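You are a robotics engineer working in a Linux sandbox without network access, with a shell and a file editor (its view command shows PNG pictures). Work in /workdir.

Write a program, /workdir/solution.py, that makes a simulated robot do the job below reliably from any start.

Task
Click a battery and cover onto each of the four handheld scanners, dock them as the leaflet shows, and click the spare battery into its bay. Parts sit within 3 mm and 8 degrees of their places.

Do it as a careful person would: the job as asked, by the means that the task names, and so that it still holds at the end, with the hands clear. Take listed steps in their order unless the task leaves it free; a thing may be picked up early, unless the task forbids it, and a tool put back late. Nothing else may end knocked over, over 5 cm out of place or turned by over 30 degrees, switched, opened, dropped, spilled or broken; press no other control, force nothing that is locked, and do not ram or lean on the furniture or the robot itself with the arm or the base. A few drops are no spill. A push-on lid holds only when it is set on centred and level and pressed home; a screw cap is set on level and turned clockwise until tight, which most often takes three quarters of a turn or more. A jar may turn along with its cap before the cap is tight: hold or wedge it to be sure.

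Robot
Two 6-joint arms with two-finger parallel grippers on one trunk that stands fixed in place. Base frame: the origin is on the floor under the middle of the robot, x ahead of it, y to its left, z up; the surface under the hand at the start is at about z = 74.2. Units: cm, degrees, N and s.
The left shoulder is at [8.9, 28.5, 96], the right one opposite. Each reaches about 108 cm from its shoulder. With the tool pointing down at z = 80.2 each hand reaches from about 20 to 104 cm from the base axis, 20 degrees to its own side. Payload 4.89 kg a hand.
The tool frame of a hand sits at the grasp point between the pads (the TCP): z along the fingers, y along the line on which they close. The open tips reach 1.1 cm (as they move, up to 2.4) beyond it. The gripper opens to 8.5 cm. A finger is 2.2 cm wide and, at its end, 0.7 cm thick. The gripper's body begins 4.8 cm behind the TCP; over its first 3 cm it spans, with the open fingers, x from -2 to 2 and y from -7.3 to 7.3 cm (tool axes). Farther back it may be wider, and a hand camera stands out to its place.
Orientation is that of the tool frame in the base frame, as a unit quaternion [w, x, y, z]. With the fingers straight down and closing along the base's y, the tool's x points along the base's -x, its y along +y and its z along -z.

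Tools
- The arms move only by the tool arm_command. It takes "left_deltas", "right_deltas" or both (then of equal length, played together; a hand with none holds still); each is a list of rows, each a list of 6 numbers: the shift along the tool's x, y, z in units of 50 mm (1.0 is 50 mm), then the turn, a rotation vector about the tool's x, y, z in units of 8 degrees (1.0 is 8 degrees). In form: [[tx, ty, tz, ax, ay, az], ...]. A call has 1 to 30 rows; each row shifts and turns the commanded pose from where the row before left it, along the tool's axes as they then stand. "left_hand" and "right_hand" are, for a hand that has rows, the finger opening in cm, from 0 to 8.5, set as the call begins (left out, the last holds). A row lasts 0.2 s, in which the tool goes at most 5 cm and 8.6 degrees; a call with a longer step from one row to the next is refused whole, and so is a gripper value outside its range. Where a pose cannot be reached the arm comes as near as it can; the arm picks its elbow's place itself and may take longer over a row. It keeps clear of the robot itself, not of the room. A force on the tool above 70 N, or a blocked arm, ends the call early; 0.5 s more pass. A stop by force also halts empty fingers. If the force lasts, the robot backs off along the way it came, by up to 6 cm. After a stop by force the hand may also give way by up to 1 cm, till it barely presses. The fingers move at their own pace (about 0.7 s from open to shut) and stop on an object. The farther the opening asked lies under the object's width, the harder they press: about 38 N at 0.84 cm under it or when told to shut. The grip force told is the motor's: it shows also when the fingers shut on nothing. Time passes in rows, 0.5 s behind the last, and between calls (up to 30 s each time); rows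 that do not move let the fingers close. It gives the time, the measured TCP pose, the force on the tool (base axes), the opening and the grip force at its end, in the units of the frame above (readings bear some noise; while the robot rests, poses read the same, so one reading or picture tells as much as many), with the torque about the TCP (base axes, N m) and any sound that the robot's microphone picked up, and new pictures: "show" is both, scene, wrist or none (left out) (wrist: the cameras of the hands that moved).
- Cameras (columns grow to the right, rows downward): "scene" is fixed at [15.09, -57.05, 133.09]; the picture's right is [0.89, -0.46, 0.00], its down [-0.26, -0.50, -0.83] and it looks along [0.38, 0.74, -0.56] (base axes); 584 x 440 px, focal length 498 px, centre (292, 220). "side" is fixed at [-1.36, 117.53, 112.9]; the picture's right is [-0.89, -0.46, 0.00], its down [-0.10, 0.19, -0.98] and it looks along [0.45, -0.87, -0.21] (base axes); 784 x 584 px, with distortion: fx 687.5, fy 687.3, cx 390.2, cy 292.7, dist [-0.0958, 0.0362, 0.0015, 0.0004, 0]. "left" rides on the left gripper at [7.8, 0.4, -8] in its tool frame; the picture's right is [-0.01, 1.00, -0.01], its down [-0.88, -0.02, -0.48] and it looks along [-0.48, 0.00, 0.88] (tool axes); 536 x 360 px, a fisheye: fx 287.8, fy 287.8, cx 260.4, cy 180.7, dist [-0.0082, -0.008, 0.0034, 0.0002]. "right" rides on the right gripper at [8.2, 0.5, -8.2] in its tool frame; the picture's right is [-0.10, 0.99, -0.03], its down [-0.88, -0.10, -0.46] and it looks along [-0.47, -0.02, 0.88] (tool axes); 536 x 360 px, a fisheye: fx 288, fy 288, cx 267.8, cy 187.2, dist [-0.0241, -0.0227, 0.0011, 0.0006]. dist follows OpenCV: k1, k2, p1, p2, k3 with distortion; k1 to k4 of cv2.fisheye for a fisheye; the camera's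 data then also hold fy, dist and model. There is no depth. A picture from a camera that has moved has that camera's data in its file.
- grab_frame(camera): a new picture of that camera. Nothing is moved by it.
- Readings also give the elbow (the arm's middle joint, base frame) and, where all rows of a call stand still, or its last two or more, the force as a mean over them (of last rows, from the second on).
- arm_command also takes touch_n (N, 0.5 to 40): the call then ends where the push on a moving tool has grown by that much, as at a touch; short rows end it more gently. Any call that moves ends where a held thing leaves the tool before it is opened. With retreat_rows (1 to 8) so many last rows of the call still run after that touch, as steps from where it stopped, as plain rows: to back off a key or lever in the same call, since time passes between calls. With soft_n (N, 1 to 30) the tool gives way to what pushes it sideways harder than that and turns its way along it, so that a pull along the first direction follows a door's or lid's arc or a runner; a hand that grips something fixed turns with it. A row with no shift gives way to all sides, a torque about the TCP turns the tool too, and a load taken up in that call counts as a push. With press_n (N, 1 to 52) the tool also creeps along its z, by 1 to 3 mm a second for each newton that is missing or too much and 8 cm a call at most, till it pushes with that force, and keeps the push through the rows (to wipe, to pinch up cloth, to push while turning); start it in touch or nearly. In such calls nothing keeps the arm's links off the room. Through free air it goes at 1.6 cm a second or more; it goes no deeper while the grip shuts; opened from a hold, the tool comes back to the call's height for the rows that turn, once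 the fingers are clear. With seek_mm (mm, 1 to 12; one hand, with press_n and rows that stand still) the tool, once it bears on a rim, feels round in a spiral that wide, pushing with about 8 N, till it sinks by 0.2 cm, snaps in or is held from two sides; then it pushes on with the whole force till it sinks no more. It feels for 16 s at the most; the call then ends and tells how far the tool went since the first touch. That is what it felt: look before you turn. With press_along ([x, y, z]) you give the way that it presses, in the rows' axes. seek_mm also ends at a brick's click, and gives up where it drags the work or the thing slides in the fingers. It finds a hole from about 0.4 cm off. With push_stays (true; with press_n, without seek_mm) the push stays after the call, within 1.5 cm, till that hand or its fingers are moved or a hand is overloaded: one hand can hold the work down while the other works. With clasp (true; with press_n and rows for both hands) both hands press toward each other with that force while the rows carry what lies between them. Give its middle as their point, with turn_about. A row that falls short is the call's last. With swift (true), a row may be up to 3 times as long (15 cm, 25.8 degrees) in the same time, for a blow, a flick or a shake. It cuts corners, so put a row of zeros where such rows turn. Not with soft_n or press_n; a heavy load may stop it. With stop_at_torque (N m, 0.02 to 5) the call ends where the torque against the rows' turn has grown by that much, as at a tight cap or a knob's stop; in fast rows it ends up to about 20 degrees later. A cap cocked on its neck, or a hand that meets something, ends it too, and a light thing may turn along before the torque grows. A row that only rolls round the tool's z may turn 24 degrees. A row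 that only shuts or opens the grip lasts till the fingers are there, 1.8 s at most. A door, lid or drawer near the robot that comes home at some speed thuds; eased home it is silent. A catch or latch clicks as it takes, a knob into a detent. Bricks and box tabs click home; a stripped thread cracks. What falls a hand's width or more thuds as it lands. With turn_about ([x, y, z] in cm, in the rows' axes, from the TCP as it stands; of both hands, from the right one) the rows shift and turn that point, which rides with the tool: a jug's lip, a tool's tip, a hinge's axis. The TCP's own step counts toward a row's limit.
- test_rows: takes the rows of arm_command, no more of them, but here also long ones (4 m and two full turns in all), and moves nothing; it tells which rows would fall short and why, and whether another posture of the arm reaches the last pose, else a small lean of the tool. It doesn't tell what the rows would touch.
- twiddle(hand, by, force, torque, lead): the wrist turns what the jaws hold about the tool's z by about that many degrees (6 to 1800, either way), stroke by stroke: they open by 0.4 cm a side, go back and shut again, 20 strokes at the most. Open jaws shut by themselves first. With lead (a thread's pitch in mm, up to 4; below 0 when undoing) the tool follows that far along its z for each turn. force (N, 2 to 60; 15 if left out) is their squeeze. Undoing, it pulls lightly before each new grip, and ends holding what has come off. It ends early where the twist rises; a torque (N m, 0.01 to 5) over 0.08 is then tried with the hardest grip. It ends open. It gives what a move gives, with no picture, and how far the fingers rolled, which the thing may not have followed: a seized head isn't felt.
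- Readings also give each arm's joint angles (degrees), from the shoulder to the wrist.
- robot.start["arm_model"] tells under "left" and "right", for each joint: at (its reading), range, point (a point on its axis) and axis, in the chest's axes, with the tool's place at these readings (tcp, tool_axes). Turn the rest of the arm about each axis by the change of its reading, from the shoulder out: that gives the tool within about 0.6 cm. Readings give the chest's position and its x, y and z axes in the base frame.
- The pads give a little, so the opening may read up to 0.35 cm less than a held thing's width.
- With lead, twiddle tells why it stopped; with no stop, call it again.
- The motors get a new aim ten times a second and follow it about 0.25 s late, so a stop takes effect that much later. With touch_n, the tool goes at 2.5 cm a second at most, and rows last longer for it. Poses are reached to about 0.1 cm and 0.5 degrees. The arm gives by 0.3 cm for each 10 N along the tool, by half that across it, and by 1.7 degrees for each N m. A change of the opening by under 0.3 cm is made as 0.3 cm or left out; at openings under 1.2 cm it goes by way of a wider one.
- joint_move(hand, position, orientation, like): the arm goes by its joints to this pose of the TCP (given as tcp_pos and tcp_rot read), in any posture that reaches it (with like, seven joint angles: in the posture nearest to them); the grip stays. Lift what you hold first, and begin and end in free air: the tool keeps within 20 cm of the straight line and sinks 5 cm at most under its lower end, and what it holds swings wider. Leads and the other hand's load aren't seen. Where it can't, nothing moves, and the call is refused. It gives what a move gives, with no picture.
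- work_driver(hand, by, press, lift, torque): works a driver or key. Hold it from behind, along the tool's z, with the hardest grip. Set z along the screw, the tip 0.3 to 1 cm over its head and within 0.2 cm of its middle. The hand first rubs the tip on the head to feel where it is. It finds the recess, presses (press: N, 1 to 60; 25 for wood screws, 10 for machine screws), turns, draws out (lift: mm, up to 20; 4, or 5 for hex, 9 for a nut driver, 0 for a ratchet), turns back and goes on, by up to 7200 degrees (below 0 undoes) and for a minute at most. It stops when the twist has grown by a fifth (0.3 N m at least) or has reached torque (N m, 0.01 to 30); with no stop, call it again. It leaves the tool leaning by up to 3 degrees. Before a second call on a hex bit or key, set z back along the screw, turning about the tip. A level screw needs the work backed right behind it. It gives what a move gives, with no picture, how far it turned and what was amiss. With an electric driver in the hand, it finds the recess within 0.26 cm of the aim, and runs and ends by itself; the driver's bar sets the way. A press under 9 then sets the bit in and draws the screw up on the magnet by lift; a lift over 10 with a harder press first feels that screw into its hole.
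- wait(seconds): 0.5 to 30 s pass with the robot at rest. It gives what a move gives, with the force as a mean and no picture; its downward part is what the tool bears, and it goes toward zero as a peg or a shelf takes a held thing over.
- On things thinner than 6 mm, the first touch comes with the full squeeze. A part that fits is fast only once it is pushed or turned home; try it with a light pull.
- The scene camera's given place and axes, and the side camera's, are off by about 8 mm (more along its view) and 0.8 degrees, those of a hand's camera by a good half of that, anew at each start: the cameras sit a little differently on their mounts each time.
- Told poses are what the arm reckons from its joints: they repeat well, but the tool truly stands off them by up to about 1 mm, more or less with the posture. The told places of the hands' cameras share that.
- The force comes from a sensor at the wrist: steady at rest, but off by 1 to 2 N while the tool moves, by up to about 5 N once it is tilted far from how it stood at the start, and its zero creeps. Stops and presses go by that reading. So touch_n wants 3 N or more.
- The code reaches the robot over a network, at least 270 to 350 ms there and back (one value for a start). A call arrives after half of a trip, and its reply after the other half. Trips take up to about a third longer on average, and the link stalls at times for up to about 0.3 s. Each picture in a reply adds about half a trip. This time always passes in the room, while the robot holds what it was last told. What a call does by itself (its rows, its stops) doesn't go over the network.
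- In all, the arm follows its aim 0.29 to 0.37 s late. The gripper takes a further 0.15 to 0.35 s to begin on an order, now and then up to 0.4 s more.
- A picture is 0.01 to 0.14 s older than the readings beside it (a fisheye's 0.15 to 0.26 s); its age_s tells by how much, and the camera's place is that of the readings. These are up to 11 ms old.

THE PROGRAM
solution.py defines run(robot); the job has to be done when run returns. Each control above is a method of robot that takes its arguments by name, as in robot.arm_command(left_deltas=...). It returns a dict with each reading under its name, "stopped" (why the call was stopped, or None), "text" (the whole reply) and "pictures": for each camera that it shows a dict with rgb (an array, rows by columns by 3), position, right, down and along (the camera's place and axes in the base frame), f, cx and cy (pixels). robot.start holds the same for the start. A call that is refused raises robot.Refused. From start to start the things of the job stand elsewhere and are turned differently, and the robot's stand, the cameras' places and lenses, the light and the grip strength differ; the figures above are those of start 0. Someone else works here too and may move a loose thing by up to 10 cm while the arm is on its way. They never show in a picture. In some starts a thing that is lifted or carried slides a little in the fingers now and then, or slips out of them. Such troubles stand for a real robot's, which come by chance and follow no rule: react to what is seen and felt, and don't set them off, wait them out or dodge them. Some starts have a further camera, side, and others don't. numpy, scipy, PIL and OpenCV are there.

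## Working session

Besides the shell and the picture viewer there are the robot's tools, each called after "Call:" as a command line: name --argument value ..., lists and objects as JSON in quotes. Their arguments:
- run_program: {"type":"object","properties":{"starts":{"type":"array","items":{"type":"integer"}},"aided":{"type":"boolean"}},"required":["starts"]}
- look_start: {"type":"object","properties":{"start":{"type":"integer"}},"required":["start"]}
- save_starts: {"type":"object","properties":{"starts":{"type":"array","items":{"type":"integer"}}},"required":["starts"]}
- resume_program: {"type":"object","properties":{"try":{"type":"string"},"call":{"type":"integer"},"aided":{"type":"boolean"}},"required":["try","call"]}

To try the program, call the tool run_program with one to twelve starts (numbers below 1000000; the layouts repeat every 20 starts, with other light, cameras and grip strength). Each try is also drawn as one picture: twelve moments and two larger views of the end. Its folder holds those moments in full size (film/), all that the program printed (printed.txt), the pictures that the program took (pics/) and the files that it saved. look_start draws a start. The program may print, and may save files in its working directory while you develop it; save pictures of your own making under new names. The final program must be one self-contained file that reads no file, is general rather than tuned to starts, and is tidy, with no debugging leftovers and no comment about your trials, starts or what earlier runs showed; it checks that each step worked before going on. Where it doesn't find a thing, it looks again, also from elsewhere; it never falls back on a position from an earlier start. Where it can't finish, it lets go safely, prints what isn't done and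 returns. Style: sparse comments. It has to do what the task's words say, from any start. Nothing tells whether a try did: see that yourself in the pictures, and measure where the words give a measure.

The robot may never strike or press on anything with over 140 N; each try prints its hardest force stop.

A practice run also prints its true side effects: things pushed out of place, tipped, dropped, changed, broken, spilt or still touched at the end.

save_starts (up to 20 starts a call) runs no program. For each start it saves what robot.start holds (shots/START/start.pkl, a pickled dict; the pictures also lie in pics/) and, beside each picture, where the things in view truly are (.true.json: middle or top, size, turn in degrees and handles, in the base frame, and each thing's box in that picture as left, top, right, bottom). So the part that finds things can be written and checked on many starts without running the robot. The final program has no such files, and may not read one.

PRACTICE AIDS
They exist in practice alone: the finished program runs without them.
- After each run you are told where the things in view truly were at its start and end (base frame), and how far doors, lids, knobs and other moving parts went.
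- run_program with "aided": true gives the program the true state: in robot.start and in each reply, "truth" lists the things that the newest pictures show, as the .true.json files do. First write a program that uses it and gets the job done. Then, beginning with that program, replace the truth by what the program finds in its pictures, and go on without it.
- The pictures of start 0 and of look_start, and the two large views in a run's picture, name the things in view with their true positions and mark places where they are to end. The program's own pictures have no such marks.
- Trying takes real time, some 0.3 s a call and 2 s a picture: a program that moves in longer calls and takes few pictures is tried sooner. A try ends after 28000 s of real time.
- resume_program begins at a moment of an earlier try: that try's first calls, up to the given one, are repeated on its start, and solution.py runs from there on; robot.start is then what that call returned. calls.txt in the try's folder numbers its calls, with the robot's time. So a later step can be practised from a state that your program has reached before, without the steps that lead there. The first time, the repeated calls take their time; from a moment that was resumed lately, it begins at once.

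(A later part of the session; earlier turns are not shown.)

Call:
run_program --starts '[271,272,274,275,276,277,278,279,281,285]' --aided true

```text
start 271: the program ran to its end; ended at 1353 s after 485 calls; force stops 0; side effects: none; picture: runs/034_start271/film.png
truly, at the start (base frame, cm): charging dock middle [69.1, 14.1, 76.9], turned -86.0 degrees; handheld scanner middle [47.4, 24.0, 75.9], turned -97.0 degrees; handheld scanner middle [49.1, 14.4, 75.9], turned -99.0 degrees; handheld scanner middle [50.1, 2.0, 75.9], turned -94.0 degrees; handheld scanner middle [51.8, -7.8, 75.9], turned -71.0 degrees; scanner battery middle [45.2, 35.3, 75.5], turned 0.0 degrees; scanner battery middle [55.5, 33.5, 75.5], turned 107.0 degrees; scanner battery middle [55.3, -15.3, 75.5], turned -156.0 degrees; scanner battery middle [79.7, -19.0, 75.5], turned -93.0 degrees; scanner battery middle [77.7, 36.8, 75.5], turned -7.0 degrees; battery cover middle [47.2, -18.4, 75.7], turned -1.0 degrees; battery cover middle [71.1, 39.0, 75.7], turned -6.0 degrees; battery cover middle [64.2, -16.7, 75.7], turned 5.0 degrees; battery cover middle [53.5, 45.5, 75.7], turned 132.0 degrees; orange plug middle [47.7, 50.0, 75.4], turned -39.0 degrees; orange lead middle [60.1, 53.0, 75.2]
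truly, at the end (base frame, cm): charging dock middle [69.1, 14.1, 76.9], turned -86.0 degrees; handheld scanner middle [72.4, 18.7, 83.6], turned 94.0 degrees; handheld scanner middle [73.0, 9.9, 83.7], turned 94.0 degrees; handheld scanner middle [73.5, 1.1, 83.7], turned 94.0 degrees; handheld scanner middle [71.9, 27.4, 83.7], turned 94.0 degrees; scanner battery middle [73.8, 18.7, 84.2], turned 94.0 degrees; scanner battery middle [66.2, 13.9, 76.9], turned 94.0 degrees; scanner battery middle [74.4, 10.0, 84.2], turned -86.0 degrees; scanner battery middle [73.2, 27.5, 84.3], turned 94.0 degrees; scanner battery middle [74.9, 1.2, 84.3], turned -86.0 degrees; battery cover middle [73.4, 27.5, 84.3], turned -86.0 degrees; battery cover middle [74.5, 10.0, 84.2], turned -86.0 degrees; battery cover middle [75.1, 1.2, 84.3], turned 94.0 degrees; battery cover middle [74.0, 18.8, 84.2], turned -86.0 degrees; small parcel middle [57.9, -54.8, 79.2], turned 91.0 degrees; orange plug middle [42.5, 60.8, 75.4], turned -95.0 degrees
done
cpu 131 calls 485 pics 114 clock 1353.1

start 272: the program ran to its end; ended at 1340 s after 478 calls; force stops 0; side effects: none; picture: runs/034_start272/film.png
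truly, at the start (base frame, cm): charging dock middle [76.1, 9.2, 75.9], turned -67.0 degrees; handheld scanner middle [55.2, 36.1, 74.9], turned -62.0 degrees; handheld scanner middle [59.5, 8.3, 74.9], turned -59.0 degrees; handheld scanner middle [61.2, -2.8, 74.9], turned -67.0 degrees; handheld scanner middle [62.6, -14.3, 74.9], turned 111.0 degrees; scanner battery middle [51.1, 14.5, 74.5], turned -114.0 degrees; scanner battery middle [86.7, 19.1, 74.5], turned 135.0 degrees; scanner battery middle [64.3, 30.4, 74.5], turned 28.0 degrees; scanner battery middle [58.4, 17.8, 74.5], turned -130.0 degrees; scanner battery middle [80.5, -20.1, 74.5], turned 70.0 degrees; battery cover middle [61.2, -26.7, 74.7], turned 153.0 degrees; battery cover middle [71.9, -24.0, 74.7], turned 59.0 degrees; battery cover middle [75.8, 34.8, 74.7], turned 58.0 degrees; battery cover middle [88.9, -17.2, 74.7], turned -73.0 degrees; small parcel middle [74.6, -36.8, 77.8], turned -82.0 degrees; orange plug middle [48.5, 42.4, 74.4], turned -77.0 degrees
truly, at the end (base frame, cm): charging dock middle [76.2, 9.2, 75.9], turned -68.0 degrees; handheld scanner middle [84.5, -1.6, 82.6], turned 112.0 degrees; handheld scanner middle [81.1, 6.6, 82.6], turned 112.0 degrees; handheld scanner middle [74.4, 22.8, 82.6], turned 112.0 degrees; handheld scanner middle [77.8, 14.6, 82.6], turned 112.0 degrees; scanner battery middle [82.4, 7.1, 83.2], turned -68.0 degrees; scanner battery middle [79.1, 15.1, 83.2], turned 112.0 degrees; scanner battery middle [85.8, -1.1, 83.2], turned 112.0 degrees; scanner battery middle [75.7, 23.3, 83.2], turned -68.0 degrees; scanner battery middle [73.5, 8.1, 75.9], turned -68.0 degrees; battery cover middle [79.3, 15.2, 83.2], turned -68.0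 degrees; battery cover middle [75.9, 23.4, 83.2], turned 112.0 degrees; battery cover middle [85.9, -1.0, 83.2], turned -68.0 degrees; battery cover middle [82.6, 7.2, 83.2], turned 112.0 degrees; orange plug middle [41.3, 55.2, 74.4], turned 13.0 degrees; orange plug middle [44.8, 56.0, 74.4], turned 13.0 degrees
done
cpu 125 calls 478 pics 109 clock 1340.2

start 274: the program ran to its end; ended at 1047 s after 376 calls; force stops 0; side effects: none; picture: runs/034_start274/film.png
truly, at the start (base frame, cm): charging dock middle [65.6, -11.5, 75.6], turned -89.0 degrees; handheld scanner middle [43.3, 11.1, 74.6], turned -11.0 degrees; handheld scanner middle [47.5, -5.0, 74.6], turned -97.0 degrees; handheld scanner middle [46.1, -13.0, 74.6], turned -100.0 degrees; handheld scanner middle [43.7, -26.7, 74.6], turned -103.0 degrees; scanner battery middle [39.8, -36.8, 74.1], turned 64.0 degrees; scanner battery middle [60.8, 13.7, 74.1], turned 34.0 degrees; scanner battery middle [56.4, 25.1, 74.1], turned -145.0 degrees; scanner battery middle [64.4, 23.9, 74.1], turned -64.0 degrees; scanner battery middle [75.1, 17.6, 74.1], turned -39.0 degrees; battery cover middle [45.7, 23.7, 74.3], turned 66.0 degrees; battery cover middle [56.3, -34.6, 74.3], turned -11.0 degrees; battery cover middle [75.7, -43.5, 74.3], turned 35.0 degrees; battery cover middle [62.6, -41.5, 74.3], turned 180.0 degrees; small parcel middle [55.7, -55.4, 76.9], turned -103.0 degrees; orange lead middle [63.7, 29.1, 73.9]
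truly, at the end (base frame, cm): charging dock middle [65.6, -11.5, 75.6], turned -89.0 degrees; handheld scanner middle [69.0, 1.7, 82.3], turned 91.0 degrees; handheld scanner middle [69.3, -24.7, 82.3], turned 91.0 degrees; handheld scanner middle [69.1, -7.1, 82.3], turned 91.0 degrees; handheld scanner middle [69.2, -15.9, 82.3], turned 91.0 degrees; scanner battery middle [70.6, -15.9, 82.9], turned -89.0 degrees; scanner battery middle [70.7, -24.7, 82.9], turned 91.0 degrees; scanner battery middle [62.7, -11.5, 75.6], turned 91.0 degrees; scanner battery middle [70.5, -7.1, 82.9], turned -89.0 degrees; scanner battery middle [70.4, 1.8, 82.9], turned -89.0 degrees; battery cover middle [70.6, 1.8, 82.9], turned 91.0 degrees; battery cover middle [70.8, -15.9, 82.9], turned -89.0 degrees; battery cover middle [70.9, -24.7, 82.9], turned 91.0 degrees; battery cover middle [70.6, -7.1, 82.9], turned 91.0 degrees; small parcel middle [40.5, -58.0, 78.1], turned -103.0 degrees; small parcel middle [42.3, -50.2, 77.5], turned -105.0 degrees
done
cpu 84 calls 376 pics 86 clock 1047.0

start 275: the program ran to its end; ended at 1356 s after 466 calls; force stops 0; side effects: none; picture: runs/034_start275/film.png
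truly, at the start (base frame, cm): charging dock middle [71.1, 18.7, 76.2], turned -86.0 degrees; handheld scanner middle [51.4, 26.8, 75.2], turned -81.0 degrees; handheld scanner middle [52.5, 17.8, 75.2], turned -75.0 degrees; handheld scanner middle [52.8, 10.3, 75.2], turned -73.0 degrees; handheld scanner middle [55.5, 2.3, 75.2], turned -76.0 degrees; scanner battery middle [61.2, -12.9, 74.7], turned -1.0 degrees; scanner battery middle [54.6, 45.8, 74.7], turned 82.0 degrees; scanner battery middle [83.1, 15.9, 74.7], turned 154.0 degrees; scanner battery middle [52.8, -11.1, 74.7], turned 11.0 degrees; scanner battery middle [71.7, -5.2, 74.7], turned 84.0 degrees; battery cover middle [87.6, 41.6, 74.9], turned 135.0 degrees; battery cover middle [50.8, 36.9, 74.9], turned 28.0 degrees; battery cover middle [64.9, 42.1, 74.9], turned -127.0 degrees; battery cover middle [85.5, -11.4, 74.9], turned 85.0 degrees; orange plug middle [44.4, 55.6, 74.7], turned -76.0 degrees; orange plug middle [43.0, 61.2, 74.7], turned -99.0 degrees
truly, at the end (base frame, cm): charging dock middle [71.1, 18.7, 76.2], turned -86.0 degrees; handheld scanner middle [75.6, 5.7, 82.9], turned 94.0 degrees; handheld scanner middle [74.3, 23.3, 82.9], turned 93.0 degrees; handheld scanner middle [73.8, 32.2, 82.9], turned 94.0 degrees; handheld scanner middle [75.0, 14.6, 82.9], turned 94.0 degrees; scanner battery middle [68.2, 18.5, 76.1], turned 93.0 degrees; scanner battery middle [76.9, 5.8, 83.5], turned 94.0 degrees; scanner battery middle [75.7, 23.3, 83.5], turned 93.0 degrees; scanner battery middle [76.3, 14.7, 83.5], turned -86.0 degrees; scanner battery middle [75.1, 32.2, 83.5], turned -86.0 degrees; battery cover middle [75.8, 23.4, 83.5], turned 93.0 degrees;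 battery cover middle [77.1, 5.8, 83.5], turned -86.0 degrees; battery cover middle [76.5, 14.7, 83.5], turned 94.0 degrees; battery cover middle [75.3, 32.3, 83.5], turned 94.0 degrees; orange plug middle [44.4, 55.6, 74.7], turned -76.0 degrees; orange plug middle [43.0, 61.2, 74.7], turned -99.0 degrees
done
cpu 124 calls 466 pics 106 clock 1355.6

start 276: the program ran to its end; ended at 1440 s after 504 calls; force stops 0; side effects: none; picture: runs/034_start276/film.png
truly, at the start (base frame, cm): charging dock middle [67.4, 15.6, 75.8], turned -81.0 degrees; handheld scanner middle [46.3, 29.6, 74.8], turned -101.0 degrees; handheld scanner middle [44.6, 15.4, 74.8], turned -82.0 degrees; handheld scanner middle [50.7, 7.3, 74.8], turned -86.0 degrees; handheld scanner middle [49.9, -5.1, 74.8], turned -83.0 degrees; scanner battery middle [37.6, 37.8, 74.4], turned 93.0 degrees; scanner battery middle [38.5, 44.7, 74.4], turned 79.0 degrees; scanner battery middle [93.4, -0.8, 74.4], turned -108.0 degrees; scanner battery middle [65.9, 38.6, 74.4], turned 116.0 degrees; scanner battery middle [50.5, -18.8, 74.4], turned 68.0 degrees; battery cover middle [61.4, 51.0, 74.6], turned -95.0 degrees; battery cover middle [57.6, -13.6, 74.6], turned 10.0 degrees; battery cover middle [66.5, -11.8, 74.6], turned 46.0 degrees; battery cover middle [48.1, 40.7, 74.6], turned 10.0 degrees; small parcel middle [57.4, -28.9, 77.7], turned -79.0 degrees; scanner leaflet middle [90.4, 27.6, 87.0], turned -76.0 degrees
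truly, at the end (base frame, cm): charging dock middle [67.4, 15.6, 75.8], turned -81.0 degrees; handheld scanner middle [73.0, 3.1, 82.5], turned 99.0 degrees; handheld scanner middle [71.6, 11.8, 82.5], turned 99.0 degrees; handheld scanner middle [70.2, 20.5, 82.5], turned 99.0 degrees; handheld scanner middle [68.7, 29.2, 82.5], turned 99.0 degrees; scanner battery middle [70.1, 29.4, 83.1], turned 99.0 degrees; scanner battery middle [74.4, 3.4, 83.1], turned -81.0 degrees; scanner battery middle [71.5, 20.8, 83.1], turned -81.0 degrees; scanner battery middle [73.0, 12.0, 83.1], turned 99.0 degrees; scanner battery middle [64.5, 15.1, 75.8], turned 100.0 degrees; battery cover middle [73.2, 12.0, 83.1], turned -81.0 degrees; battery cover middle [70.3, 29.5, 83.1], turned 99.0 degrees; battery cover middle [71.7, 20.8, 83.1], turned 99.0 degrees; battery cover middle [74.5, 3.4, 83.1], turned 99.0 degrees; orange plug middle [37.5, 48.9, 74.3], turned -62.0 degrees; orange plug middle [36.4, 60.6, 74.3], turned -98.0 degrees
done
cpu 142 calls 504 pics 117 clock 1440.3

start 277: the program ran to its end; ended at 1386 s after 482 calls; force stops 0; side effects: none; picture: runs/034_start277/film.png
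truly, at the start (base frame, cm): charging dock middle [77.1, 6.9, 75.9], turned -85.0 degrees; handheld scanner middle [57.9, 24.1, 74.9], turned 120.0 degrees; handheld scanner middle [58.4, 14.5, 74.9], turned -75.0 degrees; handheld scanner middle [58.0, 5.4, 74.9], turned -80.0 degrees; handheld scanner middle [60.8, -2.8, 74.9], turned -84.0 degrees; scanner battery middle [50.6, 36.2, 74.4], turned 70.0 degrees; scanner battery middle [80.7, -19.9, 74.4], turned -112.0 degrees; scanner battery middle [75.7, 38.2, 74.4], turned 131.0 degrees; scanner battery middle [82.6, 45.5, 74.4], turned 10.0 degrees; scanner battery middle [85.6, 36.9, 74.4], turned 134.0 degrees; battery cover middle [65.3, -16.3, 74.6], turned -37.0 degrees; battery cover middle [61.6, 37.0, 74.6], turned -30.0 degrees; battery cover middle [87.5, 10.1, 74.6], turned -169.0 degrees; battery cover middle [99.4, -17.8, 74.6], turned -141.0 degrees; orange lead middle [64.1, 46.9, 74.1]; orange plug middle [77.5, 47.2, 74.4], turned -119.0 degrees
truly, at the end (base frame, cm): charging dock middle [77.1, 6.9, 75.9], turned -85.0 degrees; handheld scanner middle [81.0, 2.9, 82.6], turned 95.0 degrees; handheld scanner middle [81.7, -5.9, 82.6], turned 95.0 degrees; handheld scanner middle [80.3, 11.6, 82.6], turned 95.0 degrees; handheld scanner middle [79.6, 20.3, 82.6], turned 95.0 degrees; scanner battery middle [82.4, 3.0, 83.2], turned -85.0 degrees; scanner battery middle [81.0, 20.4, 83.2], turned 95.0 degrees; scanner battery middle [74.2, 6.7, 75.8], turned 95.0 degrees; scanner battery middle [83.1, -5.8, 83.2], turned 95.0 degrees; scanner battery middle [81.7, 11.7, 83.2], turned -85.0 degrees; battery cover middle [81.2, 20.5, 83.2], turned -85.0 degrees; battery cover middle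 [82.6, 3.0, 83.2], turned -85.0 degrees; battery cover middle [83.3, -5.8, 83.2], turned -85.0 degrees; battery cover middle [81.9, 11.7, 83.2], turned 95.0 degrees; orange plug middle [47.4, 62.0, 74.4], turned 6.0 degrees; orange plug middle [52.9, 52.9, 74.4], turned -59.0 degrees
done
cpu 102 calls 482 pics 107 clock 1385.3

start 278: the program ran to its end; ended at 1272 s after 470 calls; force stops 0; side effects: none; picture: runs/034_start278/film.png
truly, at the start (base frame, cm): charging dock middle [77.7, 12.9, 77.0], turned -74.0 degrees; handheld scanner middle [56.4, 29.8, 76.0], turned -91.0 degrees; handheld scanner middle [58.4, 17.5, 76.0], turned -68.0 degrees; handheld scanner middle [58.7, 9.0, 76.0], turned -78.0 degrees; handheld scanner middle [59.9, -0.2, 76.0], turned -88.0 degrees; scanner battery middle [52.2, 45.3, 75.5], turned 151.0 degrees; scanner battery middle [63.9, -13.9, 75.5], turned -176.0 degrees; scanner battery middle [63.1, 47.9, 75.5], turned 113.0 degrees; scanner battery middle [63.0, 40.5, 75.5], turned -47.0 degrees; scanner battery middle [72.5, -14.2, 75.5], turned -61.0 degrees; battery cover middle [55.2, -14.7, 75.7], turned 95.0 degrees; battery cover middle [79.9, 47.4, 75.7], turned 151.0 degrees; battery cover middle [75.4, 39.2, 75.7], turned -145.0 degrees; battery cover middle [94.3, -19.5, 75.7], turned -88.0 degrees; small parcel middle [61.7, -30.2, 78.8], turned -83.0 degrees; small parcel middle [63.0, -38.2, 79.4], turned -81.0 degrees
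truly, at the end (base frame, cm): charging dock middle [77.7, 12.9, 77.0], turned -74.0 degrees; handheld scanner middle [84.8, 1.1, 83.7], turned 106.0 degrees; handheld scanner middle [80.0, 18.1, 83.7], turned 106.0 degrees; handheld scanner middle [82.4, 9.6, 83.7], turned 106.0 degrees; handheld scanner middle [77.6, 26.6, 83.7], turned 106.0 degrees; scanner battery middle [81.3, 18.5, 84.3], turned 106.0 degrees; scanner battery middle [78.9, 27.0, 84.3], turned -74.0 degrees; scanner battery middle [74.9, 12.1, 76.9], turned 106.0 degrees; scanner battery middle [86.1, 1.5, 84.3], turned -74.0 degrees; scanner battery middle [83.7, 10.0, 84.3], turned 106.0 degrees; battery cover middle [79.1, 27.1, 84.3], turned 106.0 degrees; battery cover middle [86.3, 1.5, 84.3], turned 106.0 degrees; battery cover middle [81.5, 18.5, 84.3], turned -74.0 degrees; battery cover middle [83.9, 10.0, 84.3], turned -74.0 degrees; orange plug middle [50.1, 54.7, 75.5], turned -118.0 degrees; orange plug middle [49.7, 50.9, 75.5], turned -82.0 degrees
done
cpu 105 calls 470 pics 113 clock 1271.6

start 279: the program ran to its end; ended at 1374 s after 488 calls; force stops 0; side effects: none; picture: runs/034_start279/film.png
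truly, at the start (base frame, cm): charging dock middle [64.8, 23.2, 76.1], turned -73.0 degrees; handheld scanner middle [43.9, 32.7, 75.1], turned -104.0 degrees; handheld scanner middle [45.5, 24.0, 75.1], turned -107.0 degrees; handheld scanner middle [49.2, 11.0, 75.1], turned -58.0 degrees; handheld scanner middle [52.8, 2.1, 75.1], turned -62.0 degrees; scanner battery middle [54.2, 45.2, 74.6], turned 106.0 degrees; scanner battery middle [37.3, 43.8, 74.6], turned 134.0 degrees; scanner battery middle [88.5, -3.6, 74.6], turned -145.0 degrees; scanner battery middle [50.2, -9.8, 74.6], turned -76.0 degrees; scanner battery middle [72.4, 37.4, 74.6], turned -49.0 degrees; battery cover middle [69.9, 50.1, 74.8], turned 50.0 degrees; battery cover middle [59.5, -8.5, 74.8], turned 26.0 degrees; battery cover middle [72.8, 1.6, 74.8], turned 85.0 degrees; battery cover middle [50.0, 52.1, 74.8], turned -94.0 degrees; orange plug middle [60.5, 62.3, 74.6], turned -102.0 degrees; orange lead middle [52.6, 61.7, 74.3]
truly, at the end (base frame, cm): charging dock middle [64.9, 23.2, 76.1], turned -73.0 degrees; handheld scanner middle [72.1, 11.6, 82.8], turned 107.0 degrees; handheld scanner middle [64.6, 36.9, 82.8], turned 107.0 degrees; handheld scanner middle [67.5, 28.6, 82.8], turned 107.0 degrees; handheld scanner middle [69.6, 20.0, 82.8], turned 107.0 degrees; scanner battery middle [73.4, 12.0, 83.4], turned -73.0 degrees; scanner battery middle [62.1, 22.4, 76.1], turned -73.0 degrees; scanner battery middle [68.9, 29.0, 83.3], turned -73.0 degrees; scanner battery middle [70.9, 20.4, 83.4], turned 107.0 degrees; scanner battery middle [65.9, 37.3, 83.4], turned -73.0 degrees; battery cover middle [66.1, 37.3, 83.4], turned 107.0 degrees; battery cover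 middle [71.1, 20.5, 83.4], turned -73.0 degrees; battery cover middle [69.1, 29.0, 83.3], turned 107.0 degrees; battery cover middle [73.6, 12.0, 83.4], turned 107.0 degrees; orange plug middle [40.1, 56.9, 74.6], turned -48.0 degrees; orange plug middle [35.5, 52.5, 74.6], turned -59.0 degrees
done
cpu 115 calls 488 pics 108 clock 1373.8

start 281: the program ran to its end; ended at 1614 s after 536 calls; force stops 0; side effects: none; picture: runs/034_start281/film.png
truly, at the start (base frame, cm): charging dock middle [77.1, -7.5, 76.2], turned -102.0 degrees; handheld scanner middle [87.7, -12.6, 75.2], turned -20.0 degrees; handheld scanner middle [58.4, -1.1, 75.2], turned -105.0 degrees; handheld scanner middle [57.2, -12.3, 75.2], turned -103.0 degrees; handheld scanner middle [56.9, -21.2, 75.2], turned -105.0 degrees; scanner battery middle [66.9, 10.7, 74.7], turned -164.0 degrees; scanner battery middle [58.3, 8.7, 74.7], turned 119.0 degrees; scanner battery middle [79.2, 16.8, 74.7], turned -60.0 degrees; scanner battery middle [100.8, 19.7, 74.7], turned 129.0 degrees; scanner battery middle [80.3, -34.6, 74.7], turned -109.0 degrees; battery cover middle [48.0, -34.7, 74.9], turned 9.0 degrees; battery cover middle [58.1, -32.2, 74.9], turned -27.0 degrees; battery cover middle [69.7, -34.8, 74.9], turned 118.0 degrees; battery cover middle [61.6, 19.7, 74.9], turned -133.0 degrees; small parcel middle [55.2, -48.2, 78.1], turned -97.0 degrees; small parcel middle [54.4, -56.3, 78.7], turned -96.0 degrees
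truly, at the end (base frame, cm): charging dock middle [77.1, -7.5, 76.2], turned -102.0 degrees; handheld scanner middle [88.0, -12.5, 75.2], turned -20.0 degrees; handheld scanner middle [58.3, -1.1, 75.2], turned -105.0 degrees; handheld scanner middle [57.1, -12.3, 75.2], turned -103.0 degrees; handheld scanner middle [56.7, -21.3, 75.2], turned -105.0 degrees; scanner battery middle [66.9, 10.7, 74.7], turned -164.0 degrees; scanner battery middle [58.9, -1.2, 76.6], turned -105.0 degrees; scanner battery middle [57.7, -12.5, 76.6], turned -103.0 degrees; scanner battery middle [88.2, -11.9, 76.6], turned -20.0 degrees; scanner battery middle [57.3, -21.5, 76.6], turned -106.0 degrees; battery cover middle [88.2, -11.9, 76.7], turned -21.0 degrees; battery cover middle [57.3, -21.5, 76.7], turned 75.0 degrees; battery cover middle [58.8, -17.7, 76.5], turned 75.0 degrees; battery cover middle [60.8, 5.1, 74.9], turned 107.0 degrees; small parcel middle [54.4, -56.3, 78.7], turned -96.0 degrees; small parcel middle [55.2, -48.2, 78.1], turned -97.0 degrees
not done: 2 covers to fit, 4 scanners to dock, 4 scanners to check in the dock, 1 spare battery to stow
cpu 218 calls 536 pics 184 clock 1613.8

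start 285: the program ran to its end; ended at 1453 s after 523 calls; force stops 0; side effects: none; picture: runs/034_start285/film.png
truly, at the start (base frame, cm): charging dock middle [73.7, -24.8, 75.7], turned -102.0 degrees; handheld scanner middle [60.0, -7.9, 74.7], turned 64.0 degrees; handheld scanner middle [56.9, -17.2, 74.7], turned -108.0 degrees; handheld scanner middle [55.5, -25.8, 74.7], turned -113.0 degrees; handheld scanner middle [53.2, -36.0, 74.7], turned -94.0 degrees; scanner battery middle [85.4, -28.0, 74.2], turned -30.0 degrees; scanner battery middle [58.6, 2.3, 74.2], turned -113.0 degrees; scanner battery middle [69.9, 9.3, 74.2], turned 40.0 degrees; scanner battery middle [65.9, -51.3, 74.2], turned -164.0 degrees; scanner battery middle [91.9, -6.6, 74.2], turned 163.0 degrees; battery cover middle [74.5, -0.8, 74.4], turned 4.0 degrees; battery cover middle [57.8, -47.5, 74.4], turned 17.0 degrees; battery cover middle [81.6, -44.8, 74.4], turned -179.0 degrees; battery cover middle [45.8, -51.4, 74.4], turned -128.0 degrees; small parcel middle [51.0, -65.6, 77.6], turned -99.0 degrees; small parcel middle [64.8, -69.5, 77.0], turned -98.0 degrees
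truly, at the end (base frame, cm): charging dock middle [73.7, -24.8, 75.7], turned -102.0 degrees; handheld scanner middle [74.3, -38.5, 82.4], turned 78.0 degrees; handheld scanner middle [78.1, -21.4, 82.4], turned 78.0 degrees; handheld scanner middle [76.3, -29.9, 82.4], turned 78.0 degrees; handheld scanner middle [80.0, -12.7, 82.4], turned 78.0 degrees; scanner battery middle [79.5, -21.7, 83.0], turned -102.0 degrees; scanner battery middle [70.9, -24.2, 75.7], turned -102.0 degrees; scanner battery middle [75.7, -38.8, 83.0], turned -102.0 degrees; scanner battery middle [81.4, -13.0, 83.0], turned -102.0 degrees; scanner battery middle [77.6, -30.2, 83.0], turned -102.0 degrees; battery cover middle [77.8, -30.2, 83.0], turned 78.0 degrees; battery cover middle [75.8, -38.9, 83.0], turned -102.0 degrees; battery cover middle [79.6, -21.7, 83.0], turned 78.0 degrees; battery cover middle [81.6, -13.0, 83.0], turned 78.0 degrees; small parcel middle [51.0, -65.6, 77.6], turned -99.0 degrees; small parcel middle [50.0, -73.6, 78.2], turned -98.0 degrees
done
cpu 127 calls 523 pics 112 clock 1452.6
```

```bash
cd /workdir/dev && python3 sm.py '034*' 520 | grep -v '^$' | sed 's/DROP /D/g; s/^034_start//'
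```

```text
271 i i DT(v21 B27) ret i i <the battery slipped out of the right hand> T(v29 B0) i i DT(v38 B178) ret i set T(v43 B90) ret i i i DT(v54 C0) pre i i p DT(v67 S14) ret p d p DT(v75 S0) p d p DT(v84 S179) ret p d p DT(v92 S0) p d i <done>  
272 i i i DT(v23 B0) i DT(v29 B0) pre i DT(v36 B0) i i i DT(v48 C0) i i i p d p DT(v66 S11) ret <the scanner slipped out of the left hand> T(v71 S11) ret p d p DT(v79 S179) ret p d p DT(v87 S0) p d i <done>  
274 i i DT(v21 B0) i i DT(v30 B47) ret i i i DT(v41 C0) i i i i p d p d DT(v63 S0) p d p d p d i <done>  
275 i i i DT(v22 B27) ret i i DT(v30 B21) ret i i DT(v38 C0) i DT(v44 C137) ret i set T(v49 C0) i i i i p DT(v67 S0) p d p d p DT(v79 S0) p d p d i DT(v97 B9) ret i <done>  
276 i i DT(v18 B19) ret i i i DT(v29 B90) ret i set T(v34 B0) i i DT(v43 C0) i i DF(v52-55) T(v58 C0) i i ret i p d DT(v74 S0) p DT(v80 S0) p d p d p d ret dra T(v94 S0) ret p d i <done>  
277 i DT(v16 B0) i <the left hand missed the battery> i DT(v27 B162) ret i set T(v32 B0) i i DT(v41 B0) i i i i i i DF(v62-64) T(v65 C90) ret i set i p d p d p d DT(v81 S0) p d p d i <done>  
278 i DT(v17 B0) <the left hand missed the battery> i i DT(v28 B0) i i DT(v37 B1) pre i i DT(v47 C0) i i DT(v56 C0) i i i DT(v68 C0) i p d p d p d p DT(v86 S0) p d i DT(v103 B0) i <done>  
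279 <the right hand missed the battery> i i i i i DT(v30 C0) i i DT(v39 C24) ret i i DT(v47 C19) ret i i DT(v55 C48) ret i p DT(v63 S0) p d p d p d DT(v76 S180) ret p d p d i DT(v95 B0) i <done>  
281 i i i DT(v22 B164) ret <the right hand missed the battery> T(v27 B165) ret i set T(v32 B90) ret i set i i DT(v41 B90) ret i set i i i DT(v51 C49) ret i i DT(v59 C0) i DF(v65-68) <a cover is nowhere to be seen> F(v76-79) <a cover is > F(v87-90) <a cover is > F(v98-101) <a cover is > F(v109-112) <a cover is > F(v120-123) <a cover is > F(v131-134) <a cover is > F(v142-145) <a cover is > F(v153-156) <a cover is > F(v164-167) <a cover is > F(v175-178) <a cover is > <not done: 2 covers to fit, 4 scann ... 
285 i i i DT(v22 B6) ret i i DT(v30 B0) ret i i i DT(v41 C166) ret i set T(v46 C90) ret i set i i DT(v55 C180) ret i set T(v60 C90) ret i set i i DT(v69 C0) pre p d p DT(v79 S0) p d p d p d i DT(v102 B14) ret i set i <done>  
```

```bash
cd /workdir/dev && ls && wc -l src/* && cat mk.sh && ls ../runs | tail -15
```

```text
base.py
calib0.py
cam0.py
collect1.py
crop.py
debug.py
ed.py
ex1.py
ex2.py
ex3.py
ex4.py
ex5.py
ex6.py
ex7.py
ex8.py
ex9.py
inject.py
layouts.py
log.txt
meas.py
meas2.py
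mk.sh
montage.py
off.py
r23.sh
r8.sh
rect.py
res.py
sets.py
sm.py
src
sv.py
t1.py
t10.py
t11.py
t12.py
t13.py
t14.py
t15.py
t15b.py
t16.py
t17.py
t18.py
t19.py
t2.py
t20.py
t21.py
t22.py
t23.py
t24.py
t25.py
t26.py
t27.py
t28.py
t3.py
t30.py
t31.py
t32.py
t33.py
t34.py
t35.py
t36.py
t37.py
t38.py
t39.py
t4.py
t40.py
t41.py
t42.py
t43.py
t5.py
t6.py
t7.py
t8.py
t9.py
vw.py
   77 src/0_head.py
  217 src/1_shapes.py
  255 src/2_vision.py
  226 src/3_scene.py
  147 src/3b_trace.py
  299 src/4_arm.py
  631 src/5_job.py
 1852 total
cd /workdir/dev; export LC_ALL=C; if [ "$1" = final ]; then cat src/*.py > ../solution.py; else cat src/*.py debug.py $1 > ../solution.py; fi; python3 -c "import runpy; runpy.run_path('/workdir/solution.py')" && wc -l ../solution.py
033_start267
033_start268
033_start269
033_start270
033_start273
034_start271
034_start272
034_start274
034_start275
034_start276
034_start277
034_start278
034_start279
034_start281
034_start285
```

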